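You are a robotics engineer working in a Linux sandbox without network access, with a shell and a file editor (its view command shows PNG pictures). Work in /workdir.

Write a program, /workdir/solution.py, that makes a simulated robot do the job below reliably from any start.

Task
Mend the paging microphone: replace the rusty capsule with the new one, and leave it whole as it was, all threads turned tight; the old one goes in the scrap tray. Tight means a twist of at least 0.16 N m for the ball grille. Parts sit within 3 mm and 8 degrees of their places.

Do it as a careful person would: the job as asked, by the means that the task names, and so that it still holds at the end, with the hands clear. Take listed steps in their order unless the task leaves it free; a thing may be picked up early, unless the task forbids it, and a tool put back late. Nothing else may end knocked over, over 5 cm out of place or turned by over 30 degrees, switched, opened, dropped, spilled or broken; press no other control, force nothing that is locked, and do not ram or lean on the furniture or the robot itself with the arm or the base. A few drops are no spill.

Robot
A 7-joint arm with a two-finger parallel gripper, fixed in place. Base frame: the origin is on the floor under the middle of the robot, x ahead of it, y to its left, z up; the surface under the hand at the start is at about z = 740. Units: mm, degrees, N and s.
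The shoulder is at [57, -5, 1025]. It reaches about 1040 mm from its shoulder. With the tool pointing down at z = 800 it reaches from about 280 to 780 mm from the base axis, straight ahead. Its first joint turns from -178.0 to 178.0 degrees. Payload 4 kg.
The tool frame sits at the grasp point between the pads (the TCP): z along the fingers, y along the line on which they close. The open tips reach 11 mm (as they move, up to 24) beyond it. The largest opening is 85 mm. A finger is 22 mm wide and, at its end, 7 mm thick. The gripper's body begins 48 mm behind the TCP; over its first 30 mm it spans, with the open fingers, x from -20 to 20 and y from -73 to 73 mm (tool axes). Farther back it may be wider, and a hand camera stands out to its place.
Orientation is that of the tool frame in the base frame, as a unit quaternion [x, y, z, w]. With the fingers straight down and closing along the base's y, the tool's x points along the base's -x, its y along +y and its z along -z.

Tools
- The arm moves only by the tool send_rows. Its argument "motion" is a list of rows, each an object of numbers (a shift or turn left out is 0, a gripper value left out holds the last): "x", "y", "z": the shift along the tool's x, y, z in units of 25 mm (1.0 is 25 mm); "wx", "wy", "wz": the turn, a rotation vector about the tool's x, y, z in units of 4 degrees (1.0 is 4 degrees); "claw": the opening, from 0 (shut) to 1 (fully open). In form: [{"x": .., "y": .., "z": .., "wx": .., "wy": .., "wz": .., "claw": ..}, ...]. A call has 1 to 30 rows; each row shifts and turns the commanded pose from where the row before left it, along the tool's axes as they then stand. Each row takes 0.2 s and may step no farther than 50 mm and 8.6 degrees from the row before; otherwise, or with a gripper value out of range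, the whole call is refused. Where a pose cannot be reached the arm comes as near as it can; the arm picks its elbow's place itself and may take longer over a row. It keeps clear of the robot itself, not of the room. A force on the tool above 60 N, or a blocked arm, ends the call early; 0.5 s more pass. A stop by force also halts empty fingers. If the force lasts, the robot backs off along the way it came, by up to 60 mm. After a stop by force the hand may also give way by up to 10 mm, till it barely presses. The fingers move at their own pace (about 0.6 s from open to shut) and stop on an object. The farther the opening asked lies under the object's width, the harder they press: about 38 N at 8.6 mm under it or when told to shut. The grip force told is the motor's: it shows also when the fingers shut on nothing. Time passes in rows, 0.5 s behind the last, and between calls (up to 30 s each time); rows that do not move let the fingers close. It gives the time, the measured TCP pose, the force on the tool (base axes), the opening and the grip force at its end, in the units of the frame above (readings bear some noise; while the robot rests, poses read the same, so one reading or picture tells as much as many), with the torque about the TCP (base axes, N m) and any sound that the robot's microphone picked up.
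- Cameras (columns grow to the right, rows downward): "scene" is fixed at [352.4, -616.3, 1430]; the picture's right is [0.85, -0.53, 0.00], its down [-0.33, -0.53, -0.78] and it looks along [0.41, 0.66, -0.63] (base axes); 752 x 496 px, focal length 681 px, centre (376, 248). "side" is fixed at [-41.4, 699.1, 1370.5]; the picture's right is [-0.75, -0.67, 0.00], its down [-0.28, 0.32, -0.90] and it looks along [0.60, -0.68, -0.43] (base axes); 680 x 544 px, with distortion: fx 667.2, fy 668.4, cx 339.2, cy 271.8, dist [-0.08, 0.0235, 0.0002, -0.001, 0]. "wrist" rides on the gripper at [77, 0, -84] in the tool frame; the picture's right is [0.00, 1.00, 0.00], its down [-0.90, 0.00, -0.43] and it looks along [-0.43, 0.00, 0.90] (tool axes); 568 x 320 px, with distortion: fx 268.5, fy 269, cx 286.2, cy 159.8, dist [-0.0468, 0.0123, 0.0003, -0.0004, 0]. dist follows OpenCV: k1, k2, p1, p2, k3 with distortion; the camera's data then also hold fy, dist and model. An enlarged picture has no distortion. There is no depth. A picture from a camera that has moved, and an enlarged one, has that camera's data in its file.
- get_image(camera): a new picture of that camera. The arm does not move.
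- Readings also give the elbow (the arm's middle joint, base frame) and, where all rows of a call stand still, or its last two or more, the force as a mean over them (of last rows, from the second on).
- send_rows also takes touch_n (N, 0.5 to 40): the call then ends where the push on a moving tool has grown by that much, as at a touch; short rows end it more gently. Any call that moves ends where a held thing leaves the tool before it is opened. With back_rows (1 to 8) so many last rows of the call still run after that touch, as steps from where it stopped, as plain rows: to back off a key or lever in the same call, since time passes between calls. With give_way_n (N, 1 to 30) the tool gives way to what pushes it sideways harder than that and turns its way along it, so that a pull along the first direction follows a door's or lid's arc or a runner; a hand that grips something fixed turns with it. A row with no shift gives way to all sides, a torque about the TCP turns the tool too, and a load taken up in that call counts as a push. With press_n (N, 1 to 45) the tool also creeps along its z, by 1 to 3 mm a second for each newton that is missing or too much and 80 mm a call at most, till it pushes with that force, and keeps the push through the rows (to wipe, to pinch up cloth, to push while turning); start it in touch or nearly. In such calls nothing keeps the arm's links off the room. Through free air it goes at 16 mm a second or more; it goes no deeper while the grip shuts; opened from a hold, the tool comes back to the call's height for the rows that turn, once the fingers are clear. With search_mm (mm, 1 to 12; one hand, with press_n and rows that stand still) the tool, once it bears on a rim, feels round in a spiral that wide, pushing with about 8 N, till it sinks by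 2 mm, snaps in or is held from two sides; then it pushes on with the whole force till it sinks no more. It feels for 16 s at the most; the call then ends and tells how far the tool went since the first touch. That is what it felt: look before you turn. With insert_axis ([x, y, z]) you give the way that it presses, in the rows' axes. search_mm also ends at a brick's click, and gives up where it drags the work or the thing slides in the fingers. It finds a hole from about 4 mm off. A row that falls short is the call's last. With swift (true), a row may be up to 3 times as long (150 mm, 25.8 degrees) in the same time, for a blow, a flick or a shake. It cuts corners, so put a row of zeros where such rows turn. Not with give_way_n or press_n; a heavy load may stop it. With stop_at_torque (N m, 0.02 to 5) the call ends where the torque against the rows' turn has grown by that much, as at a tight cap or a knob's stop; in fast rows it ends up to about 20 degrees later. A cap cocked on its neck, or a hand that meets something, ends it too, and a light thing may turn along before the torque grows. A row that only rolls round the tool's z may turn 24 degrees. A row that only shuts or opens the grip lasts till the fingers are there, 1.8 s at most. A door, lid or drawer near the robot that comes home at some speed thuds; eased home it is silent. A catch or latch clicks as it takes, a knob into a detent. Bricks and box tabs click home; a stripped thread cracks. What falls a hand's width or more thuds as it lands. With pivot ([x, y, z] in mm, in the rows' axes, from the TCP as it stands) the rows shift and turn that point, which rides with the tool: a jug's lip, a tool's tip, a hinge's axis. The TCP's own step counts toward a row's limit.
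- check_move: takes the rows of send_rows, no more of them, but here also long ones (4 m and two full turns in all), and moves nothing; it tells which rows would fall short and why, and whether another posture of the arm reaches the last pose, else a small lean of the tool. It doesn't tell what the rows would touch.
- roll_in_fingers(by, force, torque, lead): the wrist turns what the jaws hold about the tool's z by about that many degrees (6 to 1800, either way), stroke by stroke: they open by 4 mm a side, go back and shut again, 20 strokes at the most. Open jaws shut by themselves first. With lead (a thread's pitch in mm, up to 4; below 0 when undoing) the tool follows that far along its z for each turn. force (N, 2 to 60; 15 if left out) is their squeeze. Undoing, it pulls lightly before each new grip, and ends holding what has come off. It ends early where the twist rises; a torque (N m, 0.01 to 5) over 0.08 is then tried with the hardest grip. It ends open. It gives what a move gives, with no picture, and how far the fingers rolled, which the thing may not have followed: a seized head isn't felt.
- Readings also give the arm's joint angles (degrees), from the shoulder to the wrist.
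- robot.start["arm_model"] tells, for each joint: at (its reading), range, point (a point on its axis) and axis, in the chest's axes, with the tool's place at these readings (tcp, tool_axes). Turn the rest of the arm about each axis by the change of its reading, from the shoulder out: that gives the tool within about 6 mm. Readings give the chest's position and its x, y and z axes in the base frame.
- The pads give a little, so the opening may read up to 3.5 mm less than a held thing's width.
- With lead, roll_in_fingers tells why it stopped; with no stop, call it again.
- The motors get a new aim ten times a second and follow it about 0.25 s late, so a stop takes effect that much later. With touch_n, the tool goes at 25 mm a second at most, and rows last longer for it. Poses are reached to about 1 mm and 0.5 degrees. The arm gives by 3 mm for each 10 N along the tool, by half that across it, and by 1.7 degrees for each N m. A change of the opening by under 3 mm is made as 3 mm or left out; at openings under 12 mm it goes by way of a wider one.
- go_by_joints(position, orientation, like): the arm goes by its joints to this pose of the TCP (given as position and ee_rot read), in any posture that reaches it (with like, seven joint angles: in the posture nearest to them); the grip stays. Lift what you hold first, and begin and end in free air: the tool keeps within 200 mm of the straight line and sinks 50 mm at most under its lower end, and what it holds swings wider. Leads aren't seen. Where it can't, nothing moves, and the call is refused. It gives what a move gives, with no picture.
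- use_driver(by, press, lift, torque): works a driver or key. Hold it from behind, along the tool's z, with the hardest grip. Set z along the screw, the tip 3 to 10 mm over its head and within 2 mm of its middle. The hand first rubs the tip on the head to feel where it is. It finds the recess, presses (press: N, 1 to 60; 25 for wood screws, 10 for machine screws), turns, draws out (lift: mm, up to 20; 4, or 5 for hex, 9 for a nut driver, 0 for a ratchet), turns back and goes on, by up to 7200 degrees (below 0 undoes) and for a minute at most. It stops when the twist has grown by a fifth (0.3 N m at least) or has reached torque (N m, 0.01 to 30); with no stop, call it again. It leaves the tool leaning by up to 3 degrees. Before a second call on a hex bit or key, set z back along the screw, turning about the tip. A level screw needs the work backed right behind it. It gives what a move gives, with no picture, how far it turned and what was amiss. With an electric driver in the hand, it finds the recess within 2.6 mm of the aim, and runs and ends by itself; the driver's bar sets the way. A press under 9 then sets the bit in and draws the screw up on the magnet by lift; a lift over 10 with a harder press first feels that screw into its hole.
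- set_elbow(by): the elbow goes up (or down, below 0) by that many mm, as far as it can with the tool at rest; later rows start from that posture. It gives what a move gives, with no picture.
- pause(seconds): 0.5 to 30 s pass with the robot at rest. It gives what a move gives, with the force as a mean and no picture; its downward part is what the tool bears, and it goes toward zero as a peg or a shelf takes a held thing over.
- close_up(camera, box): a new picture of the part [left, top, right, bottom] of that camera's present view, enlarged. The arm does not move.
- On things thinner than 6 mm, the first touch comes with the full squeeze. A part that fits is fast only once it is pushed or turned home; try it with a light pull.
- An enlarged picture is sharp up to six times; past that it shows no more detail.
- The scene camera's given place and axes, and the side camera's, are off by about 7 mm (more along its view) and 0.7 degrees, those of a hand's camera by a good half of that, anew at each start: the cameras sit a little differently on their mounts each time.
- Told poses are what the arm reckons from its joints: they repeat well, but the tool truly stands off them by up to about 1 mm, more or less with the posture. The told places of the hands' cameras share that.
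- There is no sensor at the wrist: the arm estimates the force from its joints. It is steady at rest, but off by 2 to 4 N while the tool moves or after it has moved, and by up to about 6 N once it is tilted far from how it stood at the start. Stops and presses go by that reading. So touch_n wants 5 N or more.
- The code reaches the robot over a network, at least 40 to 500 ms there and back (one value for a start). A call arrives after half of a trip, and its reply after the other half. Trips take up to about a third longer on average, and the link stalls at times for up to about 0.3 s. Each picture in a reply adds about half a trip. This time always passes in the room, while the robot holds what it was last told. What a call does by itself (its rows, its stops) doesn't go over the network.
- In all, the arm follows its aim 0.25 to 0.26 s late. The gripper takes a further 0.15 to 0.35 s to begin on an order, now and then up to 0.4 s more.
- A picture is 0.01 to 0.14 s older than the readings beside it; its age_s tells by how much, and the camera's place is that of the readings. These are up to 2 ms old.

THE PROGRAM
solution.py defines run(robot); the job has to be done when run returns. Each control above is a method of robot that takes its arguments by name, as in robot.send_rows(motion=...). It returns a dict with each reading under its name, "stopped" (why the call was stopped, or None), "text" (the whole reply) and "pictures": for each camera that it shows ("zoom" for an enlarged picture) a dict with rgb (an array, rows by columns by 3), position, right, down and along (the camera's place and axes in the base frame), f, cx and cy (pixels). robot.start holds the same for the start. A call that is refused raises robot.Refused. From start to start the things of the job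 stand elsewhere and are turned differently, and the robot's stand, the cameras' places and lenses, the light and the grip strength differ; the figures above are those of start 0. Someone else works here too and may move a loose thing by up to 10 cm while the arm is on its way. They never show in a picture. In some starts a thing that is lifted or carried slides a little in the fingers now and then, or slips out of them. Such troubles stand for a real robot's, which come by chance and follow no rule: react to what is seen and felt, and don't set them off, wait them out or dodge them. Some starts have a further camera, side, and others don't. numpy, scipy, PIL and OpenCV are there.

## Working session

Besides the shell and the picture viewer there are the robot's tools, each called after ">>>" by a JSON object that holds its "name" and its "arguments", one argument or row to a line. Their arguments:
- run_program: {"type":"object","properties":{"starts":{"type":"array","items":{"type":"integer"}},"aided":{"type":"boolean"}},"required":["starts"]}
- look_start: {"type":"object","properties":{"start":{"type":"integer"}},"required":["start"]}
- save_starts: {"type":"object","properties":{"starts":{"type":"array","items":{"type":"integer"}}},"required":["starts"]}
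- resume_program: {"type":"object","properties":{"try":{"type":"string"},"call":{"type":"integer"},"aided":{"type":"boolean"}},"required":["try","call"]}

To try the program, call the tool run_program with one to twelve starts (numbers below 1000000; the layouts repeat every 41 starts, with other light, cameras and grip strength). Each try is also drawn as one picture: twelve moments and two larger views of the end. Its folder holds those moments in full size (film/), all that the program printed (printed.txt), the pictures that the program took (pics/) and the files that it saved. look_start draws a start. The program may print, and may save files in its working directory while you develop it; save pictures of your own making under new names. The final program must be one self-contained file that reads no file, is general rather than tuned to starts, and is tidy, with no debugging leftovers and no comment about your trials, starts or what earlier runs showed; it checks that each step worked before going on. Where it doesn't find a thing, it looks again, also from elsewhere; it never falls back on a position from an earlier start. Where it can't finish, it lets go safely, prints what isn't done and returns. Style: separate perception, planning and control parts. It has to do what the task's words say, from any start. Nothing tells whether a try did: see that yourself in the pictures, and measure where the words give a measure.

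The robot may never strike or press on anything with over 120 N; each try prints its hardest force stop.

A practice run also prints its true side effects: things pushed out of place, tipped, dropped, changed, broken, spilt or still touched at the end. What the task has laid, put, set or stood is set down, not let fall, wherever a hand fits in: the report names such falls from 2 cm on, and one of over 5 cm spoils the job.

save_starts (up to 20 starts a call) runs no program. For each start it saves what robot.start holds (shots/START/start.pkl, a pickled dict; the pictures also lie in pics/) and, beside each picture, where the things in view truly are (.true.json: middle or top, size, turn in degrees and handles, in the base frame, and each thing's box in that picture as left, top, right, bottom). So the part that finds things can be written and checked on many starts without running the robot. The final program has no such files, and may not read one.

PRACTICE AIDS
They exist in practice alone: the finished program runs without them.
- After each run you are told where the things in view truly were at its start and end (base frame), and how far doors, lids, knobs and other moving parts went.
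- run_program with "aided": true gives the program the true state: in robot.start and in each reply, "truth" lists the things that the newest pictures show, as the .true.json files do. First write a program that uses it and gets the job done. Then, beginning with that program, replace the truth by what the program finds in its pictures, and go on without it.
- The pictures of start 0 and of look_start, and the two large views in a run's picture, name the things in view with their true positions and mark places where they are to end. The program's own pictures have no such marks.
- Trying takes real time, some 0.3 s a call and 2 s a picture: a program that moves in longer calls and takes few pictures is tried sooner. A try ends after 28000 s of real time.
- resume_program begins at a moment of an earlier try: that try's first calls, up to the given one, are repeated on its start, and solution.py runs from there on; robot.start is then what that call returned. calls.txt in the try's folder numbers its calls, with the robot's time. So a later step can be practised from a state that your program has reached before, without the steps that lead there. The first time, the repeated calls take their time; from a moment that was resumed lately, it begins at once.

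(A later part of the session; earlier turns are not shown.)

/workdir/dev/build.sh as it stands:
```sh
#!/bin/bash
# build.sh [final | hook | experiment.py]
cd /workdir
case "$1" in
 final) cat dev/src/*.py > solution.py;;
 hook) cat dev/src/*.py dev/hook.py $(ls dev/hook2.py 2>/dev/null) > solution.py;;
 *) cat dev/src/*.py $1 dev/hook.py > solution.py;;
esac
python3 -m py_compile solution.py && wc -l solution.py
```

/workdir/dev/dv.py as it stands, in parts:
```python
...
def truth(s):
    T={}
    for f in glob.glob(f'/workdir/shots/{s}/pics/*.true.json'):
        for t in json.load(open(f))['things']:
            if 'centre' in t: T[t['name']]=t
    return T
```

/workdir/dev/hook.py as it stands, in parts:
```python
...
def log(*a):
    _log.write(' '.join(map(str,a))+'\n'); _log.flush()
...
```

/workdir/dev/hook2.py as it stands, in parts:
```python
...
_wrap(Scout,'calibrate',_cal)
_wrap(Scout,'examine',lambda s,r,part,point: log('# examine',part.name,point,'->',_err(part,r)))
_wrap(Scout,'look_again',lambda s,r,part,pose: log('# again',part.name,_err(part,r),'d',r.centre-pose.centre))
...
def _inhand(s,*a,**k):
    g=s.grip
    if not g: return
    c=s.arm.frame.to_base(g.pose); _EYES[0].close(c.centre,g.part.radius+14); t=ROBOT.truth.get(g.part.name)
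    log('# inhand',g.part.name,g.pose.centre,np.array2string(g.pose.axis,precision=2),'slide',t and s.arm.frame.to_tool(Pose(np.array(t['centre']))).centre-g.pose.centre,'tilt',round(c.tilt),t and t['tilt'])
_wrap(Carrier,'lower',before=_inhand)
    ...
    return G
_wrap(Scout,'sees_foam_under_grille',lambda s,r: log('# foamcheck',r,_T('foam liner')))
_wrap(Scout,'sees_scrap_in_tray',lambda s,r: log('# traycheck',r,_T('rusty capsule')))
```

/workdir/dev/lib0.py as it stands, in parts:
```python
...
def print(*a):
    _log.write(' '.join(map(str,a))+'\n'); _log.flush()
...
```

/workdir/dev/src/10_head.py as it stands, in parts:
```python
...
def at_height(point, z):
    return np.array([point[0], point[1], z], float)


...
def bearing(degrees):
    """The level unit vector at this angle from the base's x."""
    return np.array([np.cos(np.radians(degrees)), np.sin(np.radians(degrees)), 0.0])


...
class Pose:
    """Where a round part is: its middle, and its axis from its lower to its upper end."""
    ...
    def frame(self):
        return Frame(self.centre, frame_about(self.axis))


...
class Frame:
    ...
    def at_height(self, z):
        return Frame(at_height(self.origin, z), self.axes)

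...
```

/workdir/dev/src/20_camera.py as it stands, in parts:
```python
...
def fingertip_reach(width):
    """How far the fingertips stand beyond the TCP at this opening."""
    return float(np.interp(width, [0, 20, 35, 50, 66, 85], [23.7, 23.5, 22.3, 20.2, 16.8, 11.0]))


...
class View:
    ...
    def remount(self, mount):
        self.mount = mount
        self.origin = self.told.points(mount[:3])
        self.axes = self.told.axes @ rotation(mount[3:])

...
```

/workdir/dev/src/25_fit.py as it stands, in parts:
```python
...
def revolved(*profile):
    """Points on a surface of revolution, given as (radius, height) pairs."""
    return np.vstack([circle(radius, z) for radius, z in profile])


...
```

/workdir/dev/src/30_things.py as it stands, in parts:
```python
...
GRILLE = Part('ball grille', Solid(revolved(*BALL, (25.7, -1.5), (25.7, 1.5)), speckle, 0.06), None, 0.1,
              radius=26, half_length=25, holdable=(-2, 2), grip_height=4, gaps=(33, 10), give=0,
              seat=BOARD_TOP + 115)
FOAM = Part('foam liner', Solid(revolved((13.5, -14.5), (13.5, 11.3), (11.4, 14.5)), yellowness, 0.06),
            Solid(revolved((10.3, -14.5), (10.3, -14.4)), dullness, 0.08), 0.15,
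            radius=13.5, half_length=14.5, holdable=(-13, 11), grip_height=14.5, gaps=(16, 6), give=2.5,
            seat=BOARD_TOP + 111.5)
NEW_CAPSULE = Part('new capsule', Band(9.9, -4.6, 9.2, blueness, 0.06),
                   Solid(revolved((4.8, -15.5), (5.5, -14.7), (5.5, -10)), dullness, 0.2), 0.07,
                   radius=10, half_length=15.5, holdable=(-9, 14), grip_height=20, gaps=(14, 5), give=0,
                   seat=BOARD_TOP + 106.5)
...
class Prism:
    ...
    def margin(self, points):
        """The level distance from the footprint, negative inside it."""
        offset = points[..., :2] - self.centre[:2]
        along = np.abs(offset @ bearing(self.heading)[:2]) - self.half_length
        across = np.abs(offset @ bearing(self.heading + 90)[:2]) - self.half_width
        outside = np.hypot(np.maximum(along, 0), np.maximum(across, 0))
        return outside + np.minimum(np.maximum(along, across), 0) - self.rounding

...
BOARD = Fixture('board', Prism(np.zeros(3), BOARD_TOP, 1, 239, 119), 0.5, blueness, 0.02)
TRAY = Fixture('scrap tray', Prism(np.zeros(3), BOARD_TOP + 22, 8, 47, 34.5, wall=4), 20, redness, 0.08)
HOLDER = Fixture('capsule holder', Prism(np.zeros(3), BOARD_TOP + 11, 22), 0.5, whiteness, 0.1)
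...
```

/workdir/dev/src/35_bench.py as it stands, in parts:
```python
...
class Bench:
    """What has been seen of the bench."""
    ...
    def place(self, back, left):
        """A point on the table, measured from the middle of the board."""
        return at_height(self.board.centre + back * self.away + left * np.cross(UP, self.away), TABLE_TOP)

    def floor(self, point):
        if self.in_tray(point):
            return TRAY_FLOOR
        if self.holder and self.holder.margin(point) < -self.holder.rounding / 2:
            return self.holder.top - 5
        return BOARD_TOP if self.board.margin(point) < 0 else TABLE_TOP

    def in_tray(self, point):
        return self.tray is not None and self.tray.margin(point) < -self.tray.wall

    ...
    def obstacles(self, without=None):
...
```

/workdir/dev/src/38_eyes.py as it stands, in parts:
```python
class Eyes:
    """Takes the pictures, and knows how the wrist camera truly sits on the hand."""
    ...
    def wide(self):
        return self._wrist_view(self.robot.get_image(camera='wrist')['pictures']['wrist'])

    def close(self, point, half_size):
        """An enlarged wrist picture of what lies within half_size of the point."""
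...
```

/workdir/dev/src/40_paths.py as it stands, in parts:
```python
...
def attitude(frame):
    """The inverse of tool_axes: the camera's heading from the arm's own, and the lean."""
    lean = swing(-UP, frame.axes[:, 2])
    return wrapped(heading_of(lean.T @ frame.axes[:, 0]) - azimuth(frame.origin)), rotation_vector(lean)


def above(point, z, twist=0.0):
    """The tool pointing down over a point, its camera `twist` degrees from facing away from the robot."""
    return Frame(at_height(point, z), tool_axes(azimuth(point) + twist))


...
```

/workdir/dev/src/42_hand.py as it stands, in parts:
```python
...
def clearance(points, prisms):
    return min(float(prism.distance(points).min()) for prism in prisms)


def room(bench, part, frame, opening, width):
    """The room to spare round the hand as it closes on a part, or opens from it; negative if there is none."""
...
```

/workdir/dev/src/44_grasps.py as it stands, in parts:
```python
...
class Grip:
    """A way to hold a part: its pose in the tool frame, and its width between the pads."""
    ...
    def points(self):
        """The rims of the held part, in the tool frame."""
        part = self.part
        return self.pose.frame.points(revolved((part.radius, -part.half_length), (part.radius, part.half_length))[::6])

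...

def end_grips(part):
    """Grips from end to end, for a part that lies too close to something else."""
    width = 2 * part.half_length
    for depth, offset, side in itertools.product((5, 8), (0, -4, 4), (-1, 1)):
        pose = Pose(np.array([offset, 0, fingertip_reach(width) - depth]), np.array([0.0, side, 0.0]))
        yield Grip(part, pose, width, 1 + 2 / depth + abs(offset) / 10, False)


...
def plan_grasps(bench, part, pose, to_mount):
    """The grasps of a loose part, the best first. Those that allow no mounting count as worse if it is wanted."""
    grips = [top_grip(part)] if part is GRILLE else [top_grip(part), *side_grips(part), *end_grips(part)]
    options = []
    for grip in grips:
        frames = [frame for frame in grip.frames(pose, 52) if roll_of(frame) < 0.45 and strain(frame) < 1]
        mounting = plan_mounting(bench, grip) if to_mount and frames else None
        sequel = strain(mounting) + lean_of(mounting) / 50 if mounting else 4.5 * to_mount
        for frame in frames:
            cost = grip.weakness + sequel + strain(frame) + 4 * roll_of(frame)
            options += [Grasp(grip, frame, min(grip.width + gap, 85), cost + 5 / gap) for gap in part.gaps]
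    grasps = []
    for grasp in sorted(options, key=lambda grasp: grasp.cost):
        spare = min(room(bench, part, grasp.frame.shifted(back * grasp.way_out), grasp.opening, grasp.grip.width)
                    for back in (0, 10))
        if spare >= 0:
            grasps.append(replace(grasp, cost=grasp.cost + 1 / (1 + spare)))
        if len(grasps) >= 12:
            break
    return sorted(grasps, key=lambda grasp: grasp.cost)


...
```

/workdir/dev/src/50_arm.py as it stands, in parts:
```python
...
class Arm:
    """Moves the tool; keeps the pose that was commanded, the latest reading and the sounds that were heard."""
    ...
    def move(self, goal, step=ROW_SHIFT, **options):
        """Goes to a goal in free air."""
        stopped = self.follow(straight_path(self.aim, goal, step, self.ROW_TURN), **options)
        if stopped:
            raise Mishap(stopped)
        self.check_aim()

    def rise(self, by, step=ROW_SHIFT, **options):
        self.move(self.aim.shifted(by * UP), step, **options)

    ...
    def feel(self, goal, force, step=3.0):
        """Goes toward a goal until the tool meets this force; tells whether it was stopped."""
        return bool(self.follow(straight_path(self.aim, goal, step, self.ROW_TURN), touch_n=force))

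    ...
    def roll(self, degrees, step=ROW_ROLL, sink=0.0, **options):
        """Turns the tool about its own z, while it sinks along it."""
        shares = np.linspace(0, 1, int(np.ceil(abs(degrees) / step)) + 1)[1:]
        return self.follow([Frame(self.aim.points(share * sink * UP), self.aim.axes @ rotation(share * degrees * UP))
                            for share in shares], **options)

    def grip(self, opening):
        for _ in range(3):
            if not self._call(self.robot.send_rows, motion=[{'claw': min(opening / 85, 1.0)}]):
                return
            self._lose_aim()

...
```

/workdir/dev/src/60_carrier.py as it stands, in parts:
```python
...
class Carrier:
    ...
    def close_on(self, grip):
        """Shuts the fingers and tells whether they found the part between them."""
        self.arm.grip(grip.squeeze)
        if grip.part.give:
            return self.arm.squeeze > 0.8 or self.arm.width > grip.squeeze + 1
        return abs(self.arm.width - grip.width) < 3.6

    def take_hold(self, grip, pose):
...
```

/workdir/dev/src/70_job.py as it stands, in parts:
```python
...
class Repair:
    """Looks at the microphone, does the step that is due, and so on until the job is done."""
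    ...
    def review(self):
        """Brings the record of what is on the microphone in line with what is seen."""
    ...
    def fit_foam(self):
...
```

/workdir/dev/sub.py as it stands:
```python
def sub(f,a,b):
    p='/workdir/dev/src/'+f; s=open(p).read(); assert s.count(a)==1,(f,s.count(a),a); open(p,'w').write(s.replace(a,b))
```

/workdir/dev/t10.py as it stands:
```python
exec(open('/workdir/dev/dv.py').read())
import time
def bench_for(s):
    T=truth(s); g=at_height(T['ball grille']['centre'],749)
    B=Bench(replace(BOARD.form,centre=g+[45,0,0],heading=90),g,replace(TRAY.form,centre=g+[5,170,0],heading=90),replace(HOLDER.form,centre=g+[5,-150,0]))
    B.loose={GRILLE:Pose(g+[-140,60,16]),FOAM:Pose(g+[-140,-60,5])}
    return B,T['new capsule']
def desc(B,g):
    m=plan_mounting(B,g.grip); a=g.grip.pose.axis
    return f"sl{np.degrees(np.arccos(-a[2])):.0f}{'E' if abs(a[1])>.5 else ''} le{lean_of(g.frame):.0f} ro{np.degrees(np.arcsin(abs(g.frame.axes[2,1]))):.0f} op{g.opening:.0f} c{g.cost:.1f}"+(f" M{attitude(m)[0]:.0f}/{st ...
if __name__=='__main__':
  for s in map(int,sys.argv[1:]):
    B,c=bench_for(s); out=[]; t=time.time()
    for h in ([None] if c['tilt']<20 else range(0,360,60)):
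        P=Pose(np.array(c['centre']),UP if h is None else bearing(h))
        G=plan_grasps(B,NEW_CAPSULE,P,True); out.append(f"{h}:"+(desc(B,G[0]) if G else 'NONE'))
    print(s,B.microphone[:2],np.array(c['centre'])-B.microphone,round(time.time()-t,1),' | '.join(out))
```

View /workdir/dev/m.png

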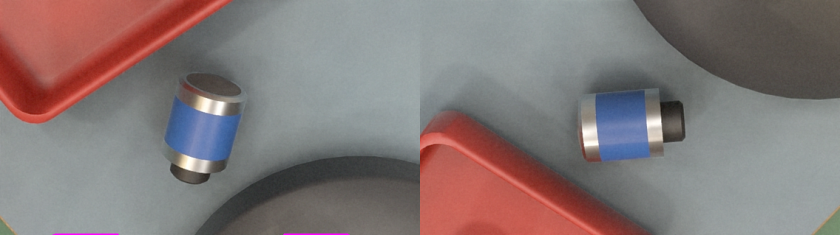

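```bash
cd /workdir; cat > dev/ed.py <<'EOF'
exec(open('/workdir/dev/sub.py').read())
sub('44_grasps.py','''def end_grips(part):
    """Grips from end to end, for a part that lies too close to something else."""
    width = 2 * part.half_length
    for depth, offset, side in itertools.product((5, 8), (0, -4, 4), (-1, 1)):
        pose = Pose(np.array([offset, 0, fingertip_reach(width) - depth]), np.array([0.0, side, 0.0]))
        yield Grip(part, pose, width, 1 + 2 / depth + abs(offset) / 10, False)
''','''def rough_grips(part):
    """Grips from end to end, or askew, which serve to take a part out of a tight place."""
    angles = (90, -90) if part.give else (90, -90, 20, -20, 160, -160, 35, -35, 145, -145, 75, -75, 105, -105)
    for depth, offset, angle in itertools.product((5, 8), (0, -4, 4), angles):
        axis = bearing(angle)
        width = 2 * float(np.abs(axis[:2]) @ [part.radius, part.half_length])
        pose = Pose(np.array([offset, 0, fingertip_reach(width) - depth]), axis)
        yield Grip(part, pose, width, 1 + 2 / depth + abs(offset) / 10 + 3 * abs(axis[0] * axis[1]), False)
''')
sub('44_grasps.py','*end_grips(part)]','*rough_grips(part)]')
sub('60_carrier.py','''        return abs(self.arm.width - grip.width) < 3.6
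''','''        return 2 * grip.part.radius - 4.5 < self.arm.width < grip.width + 3
''')
EOF
python3 dev/ed.py; cat > dev/t12.py <<'EOF'
__name__='x'
exec(open('/workdir/dev/t10.py').read())
B,c=bench_for(1)
P=Pose(np.array([585.4,17.1,758.8]),bearing(42))
t=time.time(); G=plan_grasps(B,NEW_CAPSULE,P,True); print(time.time()-t)
for g in G[:4]: print(desc(B,g),g.grip.pose.axis,g.grip.width,room(B,NEW_CAPSULE,g.frame,g.opening,g.grip.width))
rng=np.random.default_rng(0); n=0; bad=[]
for s in (1,4,10):
  B,c=bench_for(s)
  for i in range(400):
    p=B.microphone+[rng.uniform(-110,110),rng.uniform(-200,240),0]; h=rng.uniform(0,360); fl=B.floor(p)
    P=Pose(at_height(p,fl+10),bearing(h))
    pts=P.frame.points(revolved((10,-10),(10,15.5),(5,-15.5),(10,0)))
    c=clearance(pts,B.obstacles(NEW_CAPSULE))
    if c<0 or c>8 or abs(B.board.margin(p))<12 or B.holder.margin(p)<0 or rng.random()<0.0: continue
    n+=1; t=time.time()
    G=plan_grasps(B,NEW_CAPSULE,P,True)
    if not G: print(s,(p-B.microphone)[:2].round(),round(h),round(c,1),'tray' if B.in_tray(p) else '',round(time.time()-t,1),flush=True)
print(n)
EOF
timeout 550 python3 dev/t12.py
```

```text
4.38312292098999
sl90E le0 ro0 op48 c7.7 relay [0.82 0.57 0.  ] 34.16391041266226 8.155164426718045
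sl90E le0 ro0 op49 c7.7 relay [-0.26 -0.97  0.  ] 35.120081517011535 1.2259921653108805
sl90E le0 ro0 op48 c7.8 relay [0.82 0.57 0.  ] 34.16391041266226 8.155164426718045
sl90E le0 ro0 op49 c7.9 relay [-0.26 -0.97  0.  ] 35.120081517011535 1.2259921653108805
1 [ -9. 132.] 175 2.4 tray 6.5
1 [ 22. 147.] 67 6.0 tray 7.7
1 [-97.  65.] 53 3.6  4.9
4 [ -9. 138.] 326 1.7 tray 5.4
4 [ 58. -56.] 336 4.3  1.7
4 [ 23. 199.] 129 3.2 tray 6.8
4 [-91.  67.] 242 6.4  6.6
4 [-96.  46.] 7 3.9  4.2
4 [77. -0.] 333 1.3  1.6
4 [ 80. -15.] 318 5.3  2.4
10 [-100.   35.] 83 7.5  6.8
10 [-16. 164.] 235 0.1 tray 7.3
10 [ 23. 140.] 176 4.5 tray 5.7
123
```

```bash
cd /workdir; grep -n "STEP press_capsule" -B2 runs/016_start53/log.txt | cut -c1-120; sed -n '1,3p;270,275p' runs/016_start67/calls.txt | cut -c1-200; cat > dev/e12.py <<'EOF'
def setup(robot,mount,m,stack):
    a=Arm(robot); e=Eyes(robot,a); e.first_view.remount(np.array(mount))
    m=np.array([*m,749.]); B=Bench(replace(BOARD.form,centre=m+[47,0,0],heading=90),m,replace(TRAY.form,centre=m+[5,170,0],heading=90),replace(HOLDER.form,centre=m+[5,-150,0]),stack=stack)
    R=Repair(a,e,B); R.scout.calibrated=True; R.scrapped=True
    return a,e,B,R
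def tr(n):
    t=ROBOT.truth.get(n); return t and (t['centre'],t['tilt'],t['yaw'])
def run(robot):
    robot.cap=2000
    a,e,B,R=setup(robot,[-1.55,-1.19,-2.15,-0.46,-0.29,-0.12],[585,-120.3],[NEW_CAPSULE,FOAM,GRILLE])
    def st(tag):
        e.wide(); log('#',tag,'tw',round(attitude(a.frame)[0],1),'Tz',a.torque,'w',a.width,tr('ball grille'),tr('paging microphone'),a.reading['text'].count('heard'))
    st('start')
    for i in range(10): a.roll(2,step=2); st('on')
    a.grip(66); st('open'); a.grip(0)
    for i in range(14): a.roll(-2,step=2); st('off')
EOF
dev/build.sh dev/e12.py
```

```text
198-  [159] pic wrist [235, 102, 351, 217]
199-# neck new capsule [ 634.4 -120.2  855.7] tilt0 h17 err[-0.6 -0.2 -0.3] ttilt0
200:## STEP press_capsule ['new capsule'] ['pop'] t 251.1
1 0.2 s get_image
2 0.8 s get_image
3 8.8 s go_by_joints
270 550.1 s send_rows
271 555.8 s send_rows
272 556.9 s send_rows
273 558.8 s send_rows
274 566.5 s send_rows
275 572.6 s send_rows
1704 solution.py
```

>>> {"name": "resume_program", "arguments": {
  "try": "016_start67",
  "call": 275,
  "aided": true
}}

```text
start 67: the program ran to its end; ended at 619 s after 54 calls; force stops 0; side effects: paging grille is still touched; picture: runs/017_start67/film.png
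truly, at the start (base frame, mm): new capsule middle [495.0, -123.0, 752.0], turned 167.0 degrees; ball grille middle [585.0, -120.0, 863.0], turned -90.0 degrees; scrap tray top [590.0, 50.0, 753.0], turned -90.0 degrees; paging microphone middle [585.0, -120.0, 797.0], turned -90.0 degrees; scrap tray middle [590.0, 50.0, 760.0], turned -90.0 degrees; microphone board middle [630.0, -120.0, 744.0], turned -90.0 degrees; capsule holder middle [590.0, -270.0, 754.0], turned -90.0 degrees
truly, at the end (base frame, mm): new capsule middle [585.0, -120.0, 855.0], turned 63.0 degrees; ball grille middle [585.0, -120.0, 864.0], turned 58.0 degrees; rusty capsule middle [590.0, 50.0, 768.0], turned -67.0 degrees; scrap tray top [590.0, 50.0, 753.0], turned -90.0 degrees; paging microphone middle [585.0, -120.0, 797.0], turned -92.0 degrees; microphone board middle [630.0, -120.0, 744.0], turned -90.0 degrees; capsule holder middle [590.0, -270.0, 754.0], turned -90.0 degrees; scrap tray middle [590.0, 50.0, 760.0], turned -90.0 degrees; microphone leaflet middle [868.0, -144.0, 873.0], turned -89.0 degrees
```

```bash
cd /workdir; grep "^#\|heard" runs/017_start67/log.txt | cut -c1-170
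```

```text
# start tw -61.8 Tz -0.08 w 50.4 ([585.0, -120.0, 863.0], 0, 32.0) ([585.0, -120.0, 797.0], 0, -91.0) 0
# on tw -62.6 Tz 0.53 w 50.4 ([585.0, -120.0, 863.0], 0, 32.0) ([585.0, -120.0, 797.0], 0, -91.0) 0
# on tw -64.1 Tz 0.76 w 50.4 ([585.0, -120.0, 863.0], 0, 31.0) ([585.0, -120.0, 797.0], 0, -91.0) 0
# on tw -66.2 Tz 0.69 w 50.8 ([585.0, -120.0, 863.0], 0, 31.0) ([585.0, -120.0, 797.0], 0, -91.0) 0
# on tw -68.2 Tz 0.67 w 51.2 ([585.0, -120.0, 863.0], 0, 30.0) ([585.0, -120.0, 797.0], 0, -92.0) 0
# on tw -70.5 Tz 0.63 w 51.2 ([585.0, -120.0, 863.0], 0, 30.0) ([585.0, -120.0, 797.0], 0, -92.0) 0
# on tw -72.5 Tz 0.63 w 51.6 ([585.0, -120.0, 863.0], 0, 30.0) ([585.0, -120.0, 797.0], 0, -92.0) 0
# on tw -74.6 Tz 0.59 w 51.6 ([585.0, -120.0, 863.0], 0, 30.0) ([585.0, -120.0, 797.0], 0, -92.0) 0
# on tw -76.7 Tz 0.47 w 51.6 ([585.0, -120.0, 863.0], 0, 30.0) ([585.0, -120.0, 797.0], 0, -92.0) 0
# on tw -78.7 Tz 0.39 w 51.6 ([585.0, -120.0, 863.0], 0, 30.0) ([585.0, -120.0, 797.0], 0, -92.0) 0
# on tw -80.8 Tz 0.45 w 51.6 ([585.0, -120.0, 863.0], 0, 30.0) ([585.0, -120.0, 797.0], 0, -92.0) 0
# open tw -81.6 Tz 0.2 w 66.0 ([585.0, -120.0, 863.0], 0, 30.0) ([585.0, -120.0, 797.0], 0, -92.0) 0
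# off tw -80.1 Tz -0.14 w 51.6 ([585.0, -120.0, 863.0], 0, 31.0) ([585.0, -120.0, 797.0], 0, -92.0) 0
# off tw -78.0 Tz -0.13 w 51.6 ([585.0, -120.0, 863.0], 0, 33.0) ([585.0, -120.0, 797.0], 0, -92.0) 0
# off tw -76.0 Tz -0.11 w 51.6 ([585.0, -120.0, 863.0], 0, 35.0) ([585.0, -120.0, 797.0], 0, -92.0) 0
# off tw -74.0 Tz -0.2 w 51.6 ([585.0, -120.0, 863.0], 0, 37.0) ([585.0, -120.0, 797.0], 0, -92.0) 0
# off tw -72.2 Tz -0.24 w 51.6 ([585.0, -120.0, 863.0], 0, 39.0) ([585.0, -120.0, 797.0], 0, -92.0) 0
# off tw -70.0 Tz -0.22 w 51.6 ([585.0, -120.0, 863.0], 0, 41.0) ([585.0, -120.0, 797.0], 0, -92.0) 0
# off tw -67.8 Tz -0.23 w 51.6 ([585.0, -120.0, 863.0], 0, 44.0) ([585.0, -120.0, 797.0], 0, -92.0) 0
# off tw -65.8 Tz -0.27 w 51.6 ([585.0, -120.0, 863.0], 0, 46.0) ([585.0, -120.0, 797.0], 0, -92.0) 0
# off tw -63.9 Tz -0.25 w 51.6 ([585.0, -120.0, 863.0], 0, 48.0) ([585.0, -120.0, 797.0], 0, -92.0) 0
# off tw -61.8 Tz -0.14 w 51.6 ([585.0, -120.0, 863.0], 0, 50.0) ([585.0, -120.0, 797.0], 0, -92.0) 0
# off tw -59.8 Tz -0.07 w 51.6 ([585.0, -120.0, 863.0], 0, 52.0) ([585.0, -120.0, 797.0], 0, -92.0) 0
# off tw -57.8 Tz -0.05 w 51.6 ([585.0, -120.0, 863.0], 0, 54.0) ([585.0, -120.0, 797.0], 0, -92.0) 0
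# off tw -55.7 Tz -0.11 w 51.6 ([585.0, -120.0, 863.0], 0, 56.0) ([585.0, -120.0, 797.0], 0, -92.0) 0
# off tw -53.7 Tz -0.03 w 51.6 ([585.0, -120.0, 864.0], 0, 58.0) ([585.0, -120.0, 797.0], 0, -92.0) 0
```

```bash
cd /workdir; sed -n '1,/^def run/p' dev/e12.py | head -n -1 > dev/common.py; cat dev/common.py - > dev/e13.py <<'EOF'
def run(robot):
    robot.cap=2000
    a,e,B,R=setup(robot,[-5.43,1.14,1.8,-0.06,-0.05,0.06],[634.5,-120.3],[NEW_CAPSULE])
    B.loose={FOAM:Pose(np.array([497,-177,754.5])),GRILLE:Pose(np.array([497,-57,765.]))}
    R.fit_foam(); R.review(); log('#',[p.name for p in B.stack],a.sounds,tr('new capsule'))
    m=B.microphone
    for give,dz in ((2.5,0),(1.5,0),(0.7,0),(2.5,10),(1.5,10),(2.5,15),(4,17)):
        a.grip(47); a.move(above(m,920)); a.move(above(m,875+dz),step=8); a.grip(27-give); w0=(a.width,a.squeeze)
        a.rise(45,step=8); e.close(at_height(m,875),50)
        log('# TRY',give,dz,w0,(a.width,a.squeeze),'foam',tr('foam liner'),'cap',tr('new capsule'),a.sounds)
        if tr('foam liner') and tr('foam liner')[0][2]>880: a.feel(above(m,874+dz),6); a.feel(above(m,874+dz),6)
        a.grip(47); a.rise(45); e.close(at_height(m,875),50); log('#   back','foam',tr('foam liner'),'cap',tr('new capsule'),a.sounds)
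EOF
dev/build.sh dev/e13.py
```

```text
1707 solution.py
```

>>> {"name": "resume_program", "arguments": {
  "try": "016_start53",
  "call": 159,
  "aided": true
}}

```text
start 53: the program ran to its end; ended at 383 s after 109 calls; force stops 0; side effects: none; picture: runs/018_start53/film.png
truly, at the start (base frame, mm): new capsule middle [650.0, -306.0, 759.0], turned 52.0 degrees; ball grille middle [635.0, -120.0, 863.0], turned -90.0 degrees; scrap tray top [640.0, 50.0, 753.0], turned -90.0 degrees
truly, at the end (base frame, mm): foam liner middle [636.0, -120.0, 860.0], turned -36.0 degrees; new capsule middle [635.0, -120.0, 856.0], turned -97.0 degrees; ball grille middle [497.0, -57.0, 764.0], turned -176.0 degrees; rusty capsule middle [641.0, 50.0, 768.0], turned -79.0 degrees; scrap tray top [640.0, 50.0, 753.0], turned -90.0 degrees; paging microphone middle [635.0, -120.0, 797.0], turned -90.0 degrees; microphone board middle [680.0, -120.0, 744.0], turned -90.0 degrees; capsule holder middle [640.0, -270.0, 754.0], turned -90.0 degrees; scrap tray middle [640.0, 50.0, 760.0], turned -90.0 degrees; microphone leaflet middle [952.0, -94.0, 873.0], turned -92.0 degrees
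```

```bash
cd /workdir; grep "^#" runs/018_start53/log.txt | cut -c1-190
```

```text
# ['new capsule', 'foam liner'] [] ([635.0, -120.0, 856.0], 0, -98.0)
# TRY 2.5 0 (26.9, 10.2) (26.9, 10.1) foam ([635.0, -120.0, 906.0], 0, -37.0) cap ([635.0, -120.0, 856.0], 0, -98.0) []
#   back foam ([635.0, -120.0, 860.0], 0, -37.0) cap ([635.0, -120.0, 856.0], 0, -99.0) []
# TRY 1.5 0 (26.9, 5.4) (26.9, 5.3) foam ([635.0, -120.0, 906.0], 0, -37.0) cap ([635.0, -120.0, 856.0], 0, -99.0) []
#   back foam ([636.0, -120.0, 860.0], 0, -37.0) cap ([635.0, -120.0, 856.0], 0, -98.0) []
# TRY 0.7 0 (26.9, 1.0) (26.9, 1.0) foam ([635.0, -120.0, 906.0], 0, -36.0) cap ([635.0, -120.0, 856.0], 0, -99.0) []
#   back foam ([636.0, -120.0, 860.0], 0, -36.0) cap ([635.0, -120.0, 856.0], 0, -98.0) []
# TRY 2.5 10 (26.9, 7.2) (26.9, 7.8) foam ([636.0, -121.0, 906.0], 0, -36.0) cap ([635.0, -120.0, 856.0], 0, -97.0) []
#   back foam ([635.0, -120.0, 860.0], 0, -36.0) cap ([635.0, -120.0, 856.0], 0, -96.0) []
# TRY 1.5 10 (26.9, 4.9) (26.9, 4.7) foam ([636.0, -121.0, 905.0], 0, -36.0) cap ([635.0, -120.0, 856.0], 0, -98.0) []
#   back foam ([635.0, -120.0, 860.0], 0, -36.0) cap ([635.0, -120.0, 856.0], 0, -98.0) []
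# TRY 2.5 15 (26.9, 8.1) (26.9, 8.3) foam ([635.0, -120.0, 906.0], 0, -35.0) cap ([635.0, -120.0, 856.0], 0, -98.0) []
#   back foam ([636.0, -120.0, 860.0], 0, -36.0) cap ([635.0, -120.0, 856.0], 0, -98.0) []
# TRY 4 17 (26.9, 12.9) (26.9, 13.4) foam ([636.0, -120.0, 906.0], 0, -36.0) cap ([635.0, -120.0, 856.0], 0, -99.0) []
#   back foam ([636.0, -120.0, 860.0], 0, -36.0) cap ([635.0, -120.0, 856.0], 0, -97.0) []
```

```bash
cd /workdir; dev/build.sh hook; cat > dev/lg.sh <<'EOF'
#!/bin/bash
# lg.sh run-prefix : the unusual lines of each run
python3 - "$@" <<'PY'
import sys,glob,re
for d in sorted(glob.glob('/workdir/runs/'+sys.argv[1]+'*')):
    L=open(d+'/log.txt').read().split('\n'); out=[]
    for l in L:
        l=re.sub(r' q \[[^]]*\]','',l); l=re.sub(r'\s+',' ',l).strip()
        def nums(k): 
            m=re.search(k+r' ?\[([^]]*)\]',l); return m and [float(x) for x in m.group(1).replace(',',' ').split()]
        if l.startswith('## STEP'): out.append('>'+l.split()[2]+'@'+l.split()[-1].split('.')[0]); continue
        if l.startswith('!!') or re.search('left the tool|thud|crack|fall short',l): out.append('\n   '+l[:200]+'\n  '); continue
        if l.startswith('# plan'): out.append('('+' '.join(l.split()[3:8])+')')
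        if l.startswith('# twist'): out.append('T'+l.split()[2])
        if l.startswith('# lower') and abs(float(l.split()[2]))>3: out.append('low'+l.split()[2])
        if l.startswith(('# foamcheck','# traycheck')) and 'False' in l: out.append(l)
        if l.startswith('# inhand'):
            s=nums('slide'); t=l.split()[-2:]
            if s and (max(map(abs,s))>2.2 or abs(float(t[0])-float(t[1]))>3.5): out.append('\n   '+l+'\n  ')
        if l.startswith(('# examine','# neck','# again')):
            e=nums('err')
            if e and max(map(abs,e))>2 or (l.startswith('# examine') and l.endswith('None')): out.append('\n   '+l+'\n  ')
    m=[l for l in L if l.startswith('# mic')]
    print('==',d.split('/')[-1],' '.join(out),'| mic',m and m[-1].split(']')[-2][2:]+m[-1].split(']')[-1])
PY
EOF
dev/lg.sh 016
```

```text
1735 solution.py
== 016_start42 >take_off@38 >take_off@144 >take_off@173 >scrap@208 >fit_capsule@222 
   !! MISHAP in fit_capsule the new capsule cannot be taken where it lies
   >fit_capsule@245 
   !! MISHAP in fit_capsule the new capsule cannot be taken where it lies
   >fit_capsule@269 
   !! MISHAP in fit_capsule the new capsule cannot be taken where it lies
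   >fit_capsule@292 
   !! MISHAP in fit_capsule the new capsule cannot be taken where it lies
   | mic 585. -70. 797. -90.0
== 016_start45 >take_off@35 >take_off@137 >take_off@164 >scrap@195 >fit_capsule@207 (sl90E le0 tw-70 ro0.00 op45) >fit_capsule@248 (sl60 le29 tw-72 ro0.00 op34) >press_capsule@293 >fit_foam@310 (sl0 le0 tw-40 ro0.00 op43) 
   [226] n14 {'touch_n': 6} t 338.7 p [684.2, -219.5, 885.7] tw39 le0 F [0.4, -1.7, -1.1] Tz 0.19 w 26.0 8.2 ST 10: the held thing left the tool; the com
   >fit_grille@348 (sl0 le0 tw-42 ro0.00 op85) low7.9 T0.57 | mic  684. -219.  797. -91.0
== 016_start53 >take_off@34 >take_off@136 >take_off@163 >scrap@194 >fit_capsule@206 (sl50 le41 tw58 ro0.17 op34) >press_capsule@251 >fit_foam@268 (sl0 le0 tw-38 ro0.00 op43) >fit_grille@306 (sl0 le0 tw18 ro0.00 op85) 
   !! MISHAP in look_again the ball grille has been moved
   >fit_grille@327 
   # examine ball grille [496.8 -57.6 764.6] -> None
   (sl0 le0 tw-3 ro0.00 op85) T0.28 T0.33 | mic  635. -120.  797. -90.0
== 016_start67 >take_off@41 >take_off@158 >take_off@193 >scrap@231 >fit_capsule@248 (sl75 le14 tw-144 ro0.16 op34) >press_capsule@310 >fit_foam@333 (sl0 le0 tw32 ro0.00 op43) >fit_grille@381 (sl0 le0 tw-0 ro0.00 op85) 
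   !! MISHAP in look_again the ball grille has been moved
   >fit_grille@410 (sl0 le0 tw-8 ro0.00 op85) 
   # inhand ball grille [-0. -0. 3.8] [-0. -0. -1.] slide [-0.6 0.1 0.4] tilt 0 7
   low34.7 T0.02 T0.96 | mic  585. -120.  797. -91.0
```

>>> {"name": "run_program", "arguments": {
  "starts": [83,43,44,46,51,54,66,74,75,77,79,50],
  "aided": true
}}

```text
start 83: the program ran to its end; ended at 545 s after 310 calls; force stops 0; side effects: none; picture: runs/019_start83/film.png
truly, at the start (base frame, mm): new capsule middle [586.0, 15.0, 759.0], turned -128.0 degrees; ball grille middle [585.0, -70.0, 863.0], turned -90.0 degrees; scrap tray top [590.0, 100.0, 753.0], turned -90.0 degrees; scrap tray middle [590.0, 100.0, 760.0], turned -90.0 degrees; paging microphone middle [585.0, -70.0, 797.0], turned -90.0 degrees
truly, at the end (base frame, mm): new capsule middle [585.0, -71.0, 855.0], turned -97.0 degrees; ball grille middle [585.0, -71.0, 863.0], turned -38.0 degrees; rusty capsule middle [590.0, 99.0, 768.0], turned -72.0 degrees; scrap tray top [590.0, 100.0, 753.0], turned -90.0 degrees; paging microphone middle [585.0, -71.0, 797.0], turned -90.0 degrees; microphone board middle [630.0, -70.0, 744.0], turned -90.0 degrees; capsule holder middle [590.0, -220.0, 754.0], turned -90.0 degrees; scrap tray middle [590.0, 100.0, 760.0], turned -90.0 degrees
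The microphone is mended.

start 43: the program ran to its end; ended at 478 s after 290 calls; force stops 0; side effects: none; picture: runs/019_start43/film.png
truly, at the start (base frame, mm): new capsule middle [649.0, -335.0, 759.0], turned 12.0 degrees; ball grille middle [635.0, -220.0, 863.0], turned -90.0 degrees; scrap tray top [640.0, -50.0, 753.0], turned -90.0 degrees
truly, at the end (base frame, mm): new capsule middle [635.0, -219.0, 855.0], turned -133.0 degrees; ball grille middle [635.0, -219.0, 863.0], turned -4.0 degrees; rusty capsule middle [640.0, -50.0, 768.0], turned -69.0 degrees; scrap tray top [640.0, -50.0, 753.0], turned -90.0 degrees; paging microphone middle [635.0, -219.0, 797.0], turned -91.0 degrees; microphone board middle [680.0, -220.0, 744.0], turned -90.0 degrees; capsule holder middle [640.0, -370.0, 754.0], turned -90.0 degrees; scrap tray middle [640.0, -50.0, 760.0], turned -90.0 degrees
The microphone is mended.

start 44: the program ran to its end; ended at 500 s after 269 calls; force stops 0; side effects: none; picture: runs/019_start44/film.png
truly, at the start (base frame, mm): new capsule middle [690.0, -320.0, 769.0], turned -90.0 degrees; ball grille middle [685.0, -170.0, 863.0], turned -90.0 degrees; scrap tray top [690.0, 0.0, 753.0], turned -90.0 degrees; paging microphone middle [685.0, -170.0, 797.0], turned -90.0 degrees; capsule holder middle [690.0, -320.0, 754.0], turned -90.0 degrees
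truly, at the end (base frame, mm): new capsule middle [686.0, -169.0, 855.0], turned -80.0 degrees; ball grille middle [686.0, -169.0, 863.0], turned -43.0 degrees; rusty capsule middle [689.0, 2.0, 768.0], turned -77.0 degrees; scrap tray top [690.0, 1.0, 753.0], turned -90.0 degrees; paging microphone middle [686.0, -169.0, 797.0], turned -90.0 degrees; microphone board middle [730.0, -169.0, 744.0], turned -90.0 degrees; capsule holder middle [690.0, -319.0, 754.0], turned -90.0 degrees; scrap tray middle [690.0, 1.0, 760.0], turned -90.0 degrees
The microphone is mended.

start 46: the program ran to its end; ended at 588 s after 318 calls; force stops 0; side effects: none; picture: runs/019_start46/film.png
truly, at the start (base frame, mm): new capsule middle [690.0, -270.0, 769.0], turned -90.0 degrees; ball grille middle [685.0, -120.0, 863.0], turned -90.0 degrees; scrap tray top [690.0, 50.0, 753.0], turned -90.0 degrees; scrap tray middle [690.0, 50.0, 760.0], turned -90.0 degrees; paging microphone middle [685.0, -120.0, 797.0], turned -90.0 degrees; microphone board middle [730.0, -120.0, 744.0], turned -90.0 degrees
truly, at the end (base frame, mm): new capsule middle [686.0, -120.0, 855.0], turned -21.0 degrees; ball grille middle [686.0, -120.0, 863.0], turned -67.0 degrees; rusty capsule middle [689.0, 49.0, 768.0], turned -79.0 degrees; scrap tray top [690.0, 50.0, 753.0], turned -90.0 degrees; paging microphone middle [686.0, -120.0, 797.0], turned -90.0 degrees; microphone board middle [730.0, -120.0, 744.0], turned -90.0 degrees; capsule holder middle [690.0, -270.0, 754.0], turned -90.0 degrees; scrap tray middle [690.0, 50.0, 760.0], turned -90.0 degrees
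Mishap: the ball grille does not get tight
The microphone is mended.

start 51: the program ran to its end; ended at 651 s after 363 calls; force stops 0; side effects: none; picture: runs/019_start51/film.png
truly, at the start (base frame, mm): new capsule middle [632.0, -497.0, 759.0], turned 34.0 degrees; ball grille middle [635.0, -270.0, 863.0], turned -90.0 degrees; scrap tray top [640.0, -100.0, 753.0], turned -90.0 degrees
truly, at the end (base frame, mm): new capsule middle [635.0, -271.0, 855.0], turned -157.0 degrees; ball grille middle [635.0, -271.0, 863.0], turned -76.0 degrees; rusty capsule middle [640.0, -101.0, 768.0], turned -68.0 degrees; scrap tray top [640.0, -100.0, 753.0], turned -90.0 degrees; paging microphone middle [635.0, -271.0, 797.0], turned -90.0 degrees; microphone board middle [680.0, -270.0, 744.0], turned -90.0 degrees; capsule holder middle [640.0, -420.0, 754.0], turned -89.0 degrees; scrap tray middle [640.0, -100.0, 760.0], turned -90.0 degrees
Mishap: the fingers did not close on the new capsule
Mishap: stopped in row 3: the held thing left the tool; the commanded pose is now the measured one
The microphone is mended.

start 54: the program ran to its end; ended at 532 s after 321 calls; force stops 0; side effects: none; picture: runs/019_start54/film.png
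truly, at the start (base frame, mm): new capsule middle [689.0, -416.0, 759.0], turned -134.0 degrees; ball grille middle [685.0, -220.0, 863.0], turned -90.0 degrees; scrap tray top [690.0, -50.0, 753.0], turned -90.0 degrees
truly, at the end (base frame, mm): new capsule middle [683.0, -220.0, 855.0], turned 73.0 degrees; ball grille middle [683.0, -220.0, 863.0], turned -80.0 degrees; rusty capsule middle [690.0, -49.0, 768.0], turned -70.0 degrees; scrap tray top [690.0, -50.0, 753.0], turned -90.0 degrees; paging microphone middle [684.0, -220.0, 797.0], turned -90.0 degrees; microphone board middle [730.0, -220.0, 744.0], turned -90.0 degrees; capsule holder middle [690.0, -370.0, 754.0], turned -90.0 degrees; scrap tray middle [690.0, -50.0, 760.0], turned -90.0 degrees
Mishap: the new capsule cannot be taken where it lies
The microphone is mended.

start 66: the program ran to its end; ended at 528 s after 314 calls; force stops 0; side effects: none; picture: runs/019_start66/film.png
truly, at the start (base frame, mm): new capsule middle [650.0, -358.0, 759.0], turned -116.0 degrees; ball grille middle [635.0, -170.0, 863.0], turned -90.0 degrees; scrap tray top [640.0, 0.0, 753.0], turned -90.0 degrees; scrap tray middle [640.0, 0.0, 760.0], turned -90.0 degrees
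truly, at the end (base frame, mm): new capsule middle [634.0, -170.0, 855.0], turned -154.0 degrees; ball grille middle [634.0, -170.0, 863.0], turned -53.0 degrees; rusty capsule middle [639.0, 0.0, 768.0], turned -73.0 degrees; scrap tray top [640.0, 0.0, 753.0], turned -90.0 degrees; paging microphone middle [634.0, -170.0, 797.0], turned -90.0 degrees; microphone board middle [680.0, -170.0, 744.0], turned -90.0 degrees; capsule holder middle [640.0, -319.0, 754.0], turned -90.0 degrees; scrap tray middle [640.0, 0.0, 760.0], turned -90.0 degrees
Mishap: the foam liner has been moved
The microphone is mended.

start 74: the program ran to its end; ended at 613 s after 377 calls; force stops 0; side effects: none; picture: runs/019_start74/film.png
truly, at the start (base frame, mm): new capsule middle [686.0, -470.0, 755.0], turned -91.0 degrees; ball grille middle [685.0, -220.0, 863.0], turned -90.0 degrees; scrap tray top [690.0, -50.0, 753.0], turned -90.0 degrees; scrap tray middle [690.0, -50.0, 760.0], turned -90.0 degrees; paging microphone middle [685.0, -220.0, 797.0], turned -90.0 degrees
truly, at the end (base frame, mm): new capsule middle [686.0, -220.0, 855.0], turned -74.0 degrees; ball grille middle [686.0, -220.0, 863.0], turned 5.0 degrees; rusty capsule middle [690.0, -49.0, 768.0], turned -71.0 degrees; scrap tray top [690.0, -50.0, 753.0], turned -90.0 degrees; paging microphone middle [686.0, -220.0, 797.0], turned -90.0 degrees; microphone board middle [730.0, -220.0, 744.0], turned -90.0 degrees; capsule holder middle [690.0, -370.0, 754.0], turned -90.0 degrees; scrap tray middle [690.0, -50.0, 760.0], turned -90.0 degrees
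The microphone is mended.

start 75: the program ran to its end; ended at 654 s after 284 calls; force stops 0; side effects: none; picture: runs/019_start75/film.png
truly, at the start (base frame, mm): new capsule middle [597.0, -357.0, 759.0], turned 87.0 degrees; ball grille middle [585.0, -170.0, 863.0], turned -90.0 degrees; scrap tray top [590.0, 0.0, 753.0], turned -90.0 degrees; capsule holder middle [590.0, -320.0, 754.0], turned -90.0 degrees; paging microphone middle [585.0, -170.0, 797.0], turned -90.0 degrees; microphone board middle [630.0, -170.0, 744.0], turned -90.0 degrees
truly, at the end (base frame, mm): new capsule middle [586.0, -169.0, 855.0], turned -155.0 degrees; ball grille middle [586.0, -169.0, 863.0], turned -37.0 degrees; rusty capsule middle [590.0, 0.0, 768.0], turned -72.0 degrees; scrap tray top [591.0, 0.0, 753.0], turned -90.0 degrees; paging microphone middle [586.0, -169.0, 797.0], turned -90.0 degrees; microphone board middle [631.0, -170.0, 744.0], turned -90.0 degrees; capsule holder middle [591.0, -320.0, 754.0], turned -90.0 degrees; scrap tray middle [591.0, 0.0, 760.0], turned -90.0 degrees
The microphone is mended.

start 77: the program ran to its end; ended at 474 s after 288 calls; force stops 0; side effects: none; picture: runs/019_start77/film.png
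truly, at the start (base frame, mm): new capsule middle [609.0, -525.0, 750.0], turned -78.0 degrees; ball grille middle [585.0, -270.0, 863.0], turned -90.0 degrees; scrap tray top [590.0, -100.0, 753.0], turned -90.0 degrees; paging microphone middle [585.0, -270.0, 797.0], turned -90.0 degrees; capsule holder middle [590.0, -420.0, 754.0], turned -90.0 degrees; microphone board middle [630.0, -270.0, 744.0], turned -90.0 degrees; scrap tray middle [590.0, -100.0, 760.0], turned -90.0 degrees
truly, at the end (base frame, mm): new capsule middle [585.0, -270.0, 855.0], turned -49.0 degrees; ball grille middle [585.0, -270.0, 863.0], turned -12.0 degrees; rusty capsule middle [589.0, -99.0, 768.0], turned -73.0 degrees; scrap tray top [590.0, -100.0, 753.0], turned -90.0 degrees; paging microphone middle [585.0, -270.0, 797.0], turned -90.0 degrees; microphone board middle [630.0, -270.0, 744.0], turned -90.0 degrees; capsule holder middle [590.0, -420.0, 754.0], turned -90.0 degrees; scrap tray middle [590.0, -100.0, 760.0], turned -90.0 degrees
The microphone is mended.

start 79: the program ran to its end; ended at 472 s after 263 calls; force stops 0; side effects: none; picture: runs/019_start79/film.png
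truly, at the start (base frame, mm): new capsule middle [649.0, -418.0, 759.0], turned 45.0 degrees; ball grille middle [635.0, -220.0, 863.0], turned -90.0 degrees; scrap tray top [640.0, -50.0, 753.0], turned -90.0 degrees; paging microphone middle [635.0, -220.0, 797.0], turned -90.0 degrees
truly, at the end (base frame, mm): new capsule middle [635.0, -220.0, 855.0], turned -108.0 degrees; ball grille middle [635.0, -220.0, 863.0], turned -70.0 degrees; rusty capsule middle [641.0, -49.0, 768.0], turned -69.0 degrees; scrap tray top [640.0, -50.0, 753.0], turned -90.0 degrees; paging microphone middle [635.0, -220.0, 797.0], turned -92.0 degrees; microphone board middle [680.0, -220.0, 744.0], turned -90.0 degrees; capsule holder middle [640.0, -370.0, 754.0], turned -90.0 degrees; scrap tray middle [640.0, -50.0, 760.0], turned -90.0 degrees
The microphone is mended.

start 50: the program ran to its end; ended at 263 s after 149 calls; force stops 0; side effects: paging capsule is still touched; picture: runs/019_start50/film.png
truly, at the start (base frame, mm): new capsule middle [540.0, -320.0, 769.0], turned -90.0 degrees; ball grille middle [535.0, -170.0, 863.0], turned -90.0 degrees; scrap tray top [540.0, 0.0, 753.0], turned -90.0 degrees; capsule holder middle [540.0, -320.0, 754.0], turned -90.0 degrees; paging microphone middle [535.0, -170.0, 797.0], turned -90.0 degrees
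truly, at the end (base frame, mm): foam liner middle [382.0, -287.0, 754.0], turned -144.0 degrees; new capsule middle [539.0, -319.0, 994.0], turned -90.0 degrees; ball grille middle [397.0, -227.0, 764.0], turned 165.0 degrees; rusty capsule middle [540.0, 0.0, 768.0], turned -70.0 degrees; scrap tray top [540.0, 0.0, 753.0], turned -90.0 degrees; capsule holder middle [540.0, -320.0, 754.0], turned -90.0 degrees; paging microphone middle [535.0, -170.0, 797.0], turned -90.0 degrees; microphone board middle [580.0, -170.0, 744.0], turned -90.0 degrees; microphone leaflet middle [842.0, -194.0, 873.0], turned -86.0 degrees; scrap tray middle [540.0, 0.0, 760.0], turned -90.0 degrees
Mishap: there is no room to set the new capsule down
Mishap: there is no room to set the new capsule down
Mishap: there is no room to set the new capsule down
Mishap: there is no room to set the new capsule down
Not done: the new capsule is not fitted; the foam liner is not on; the ball grille is not on; the ball grille is not tight.
```

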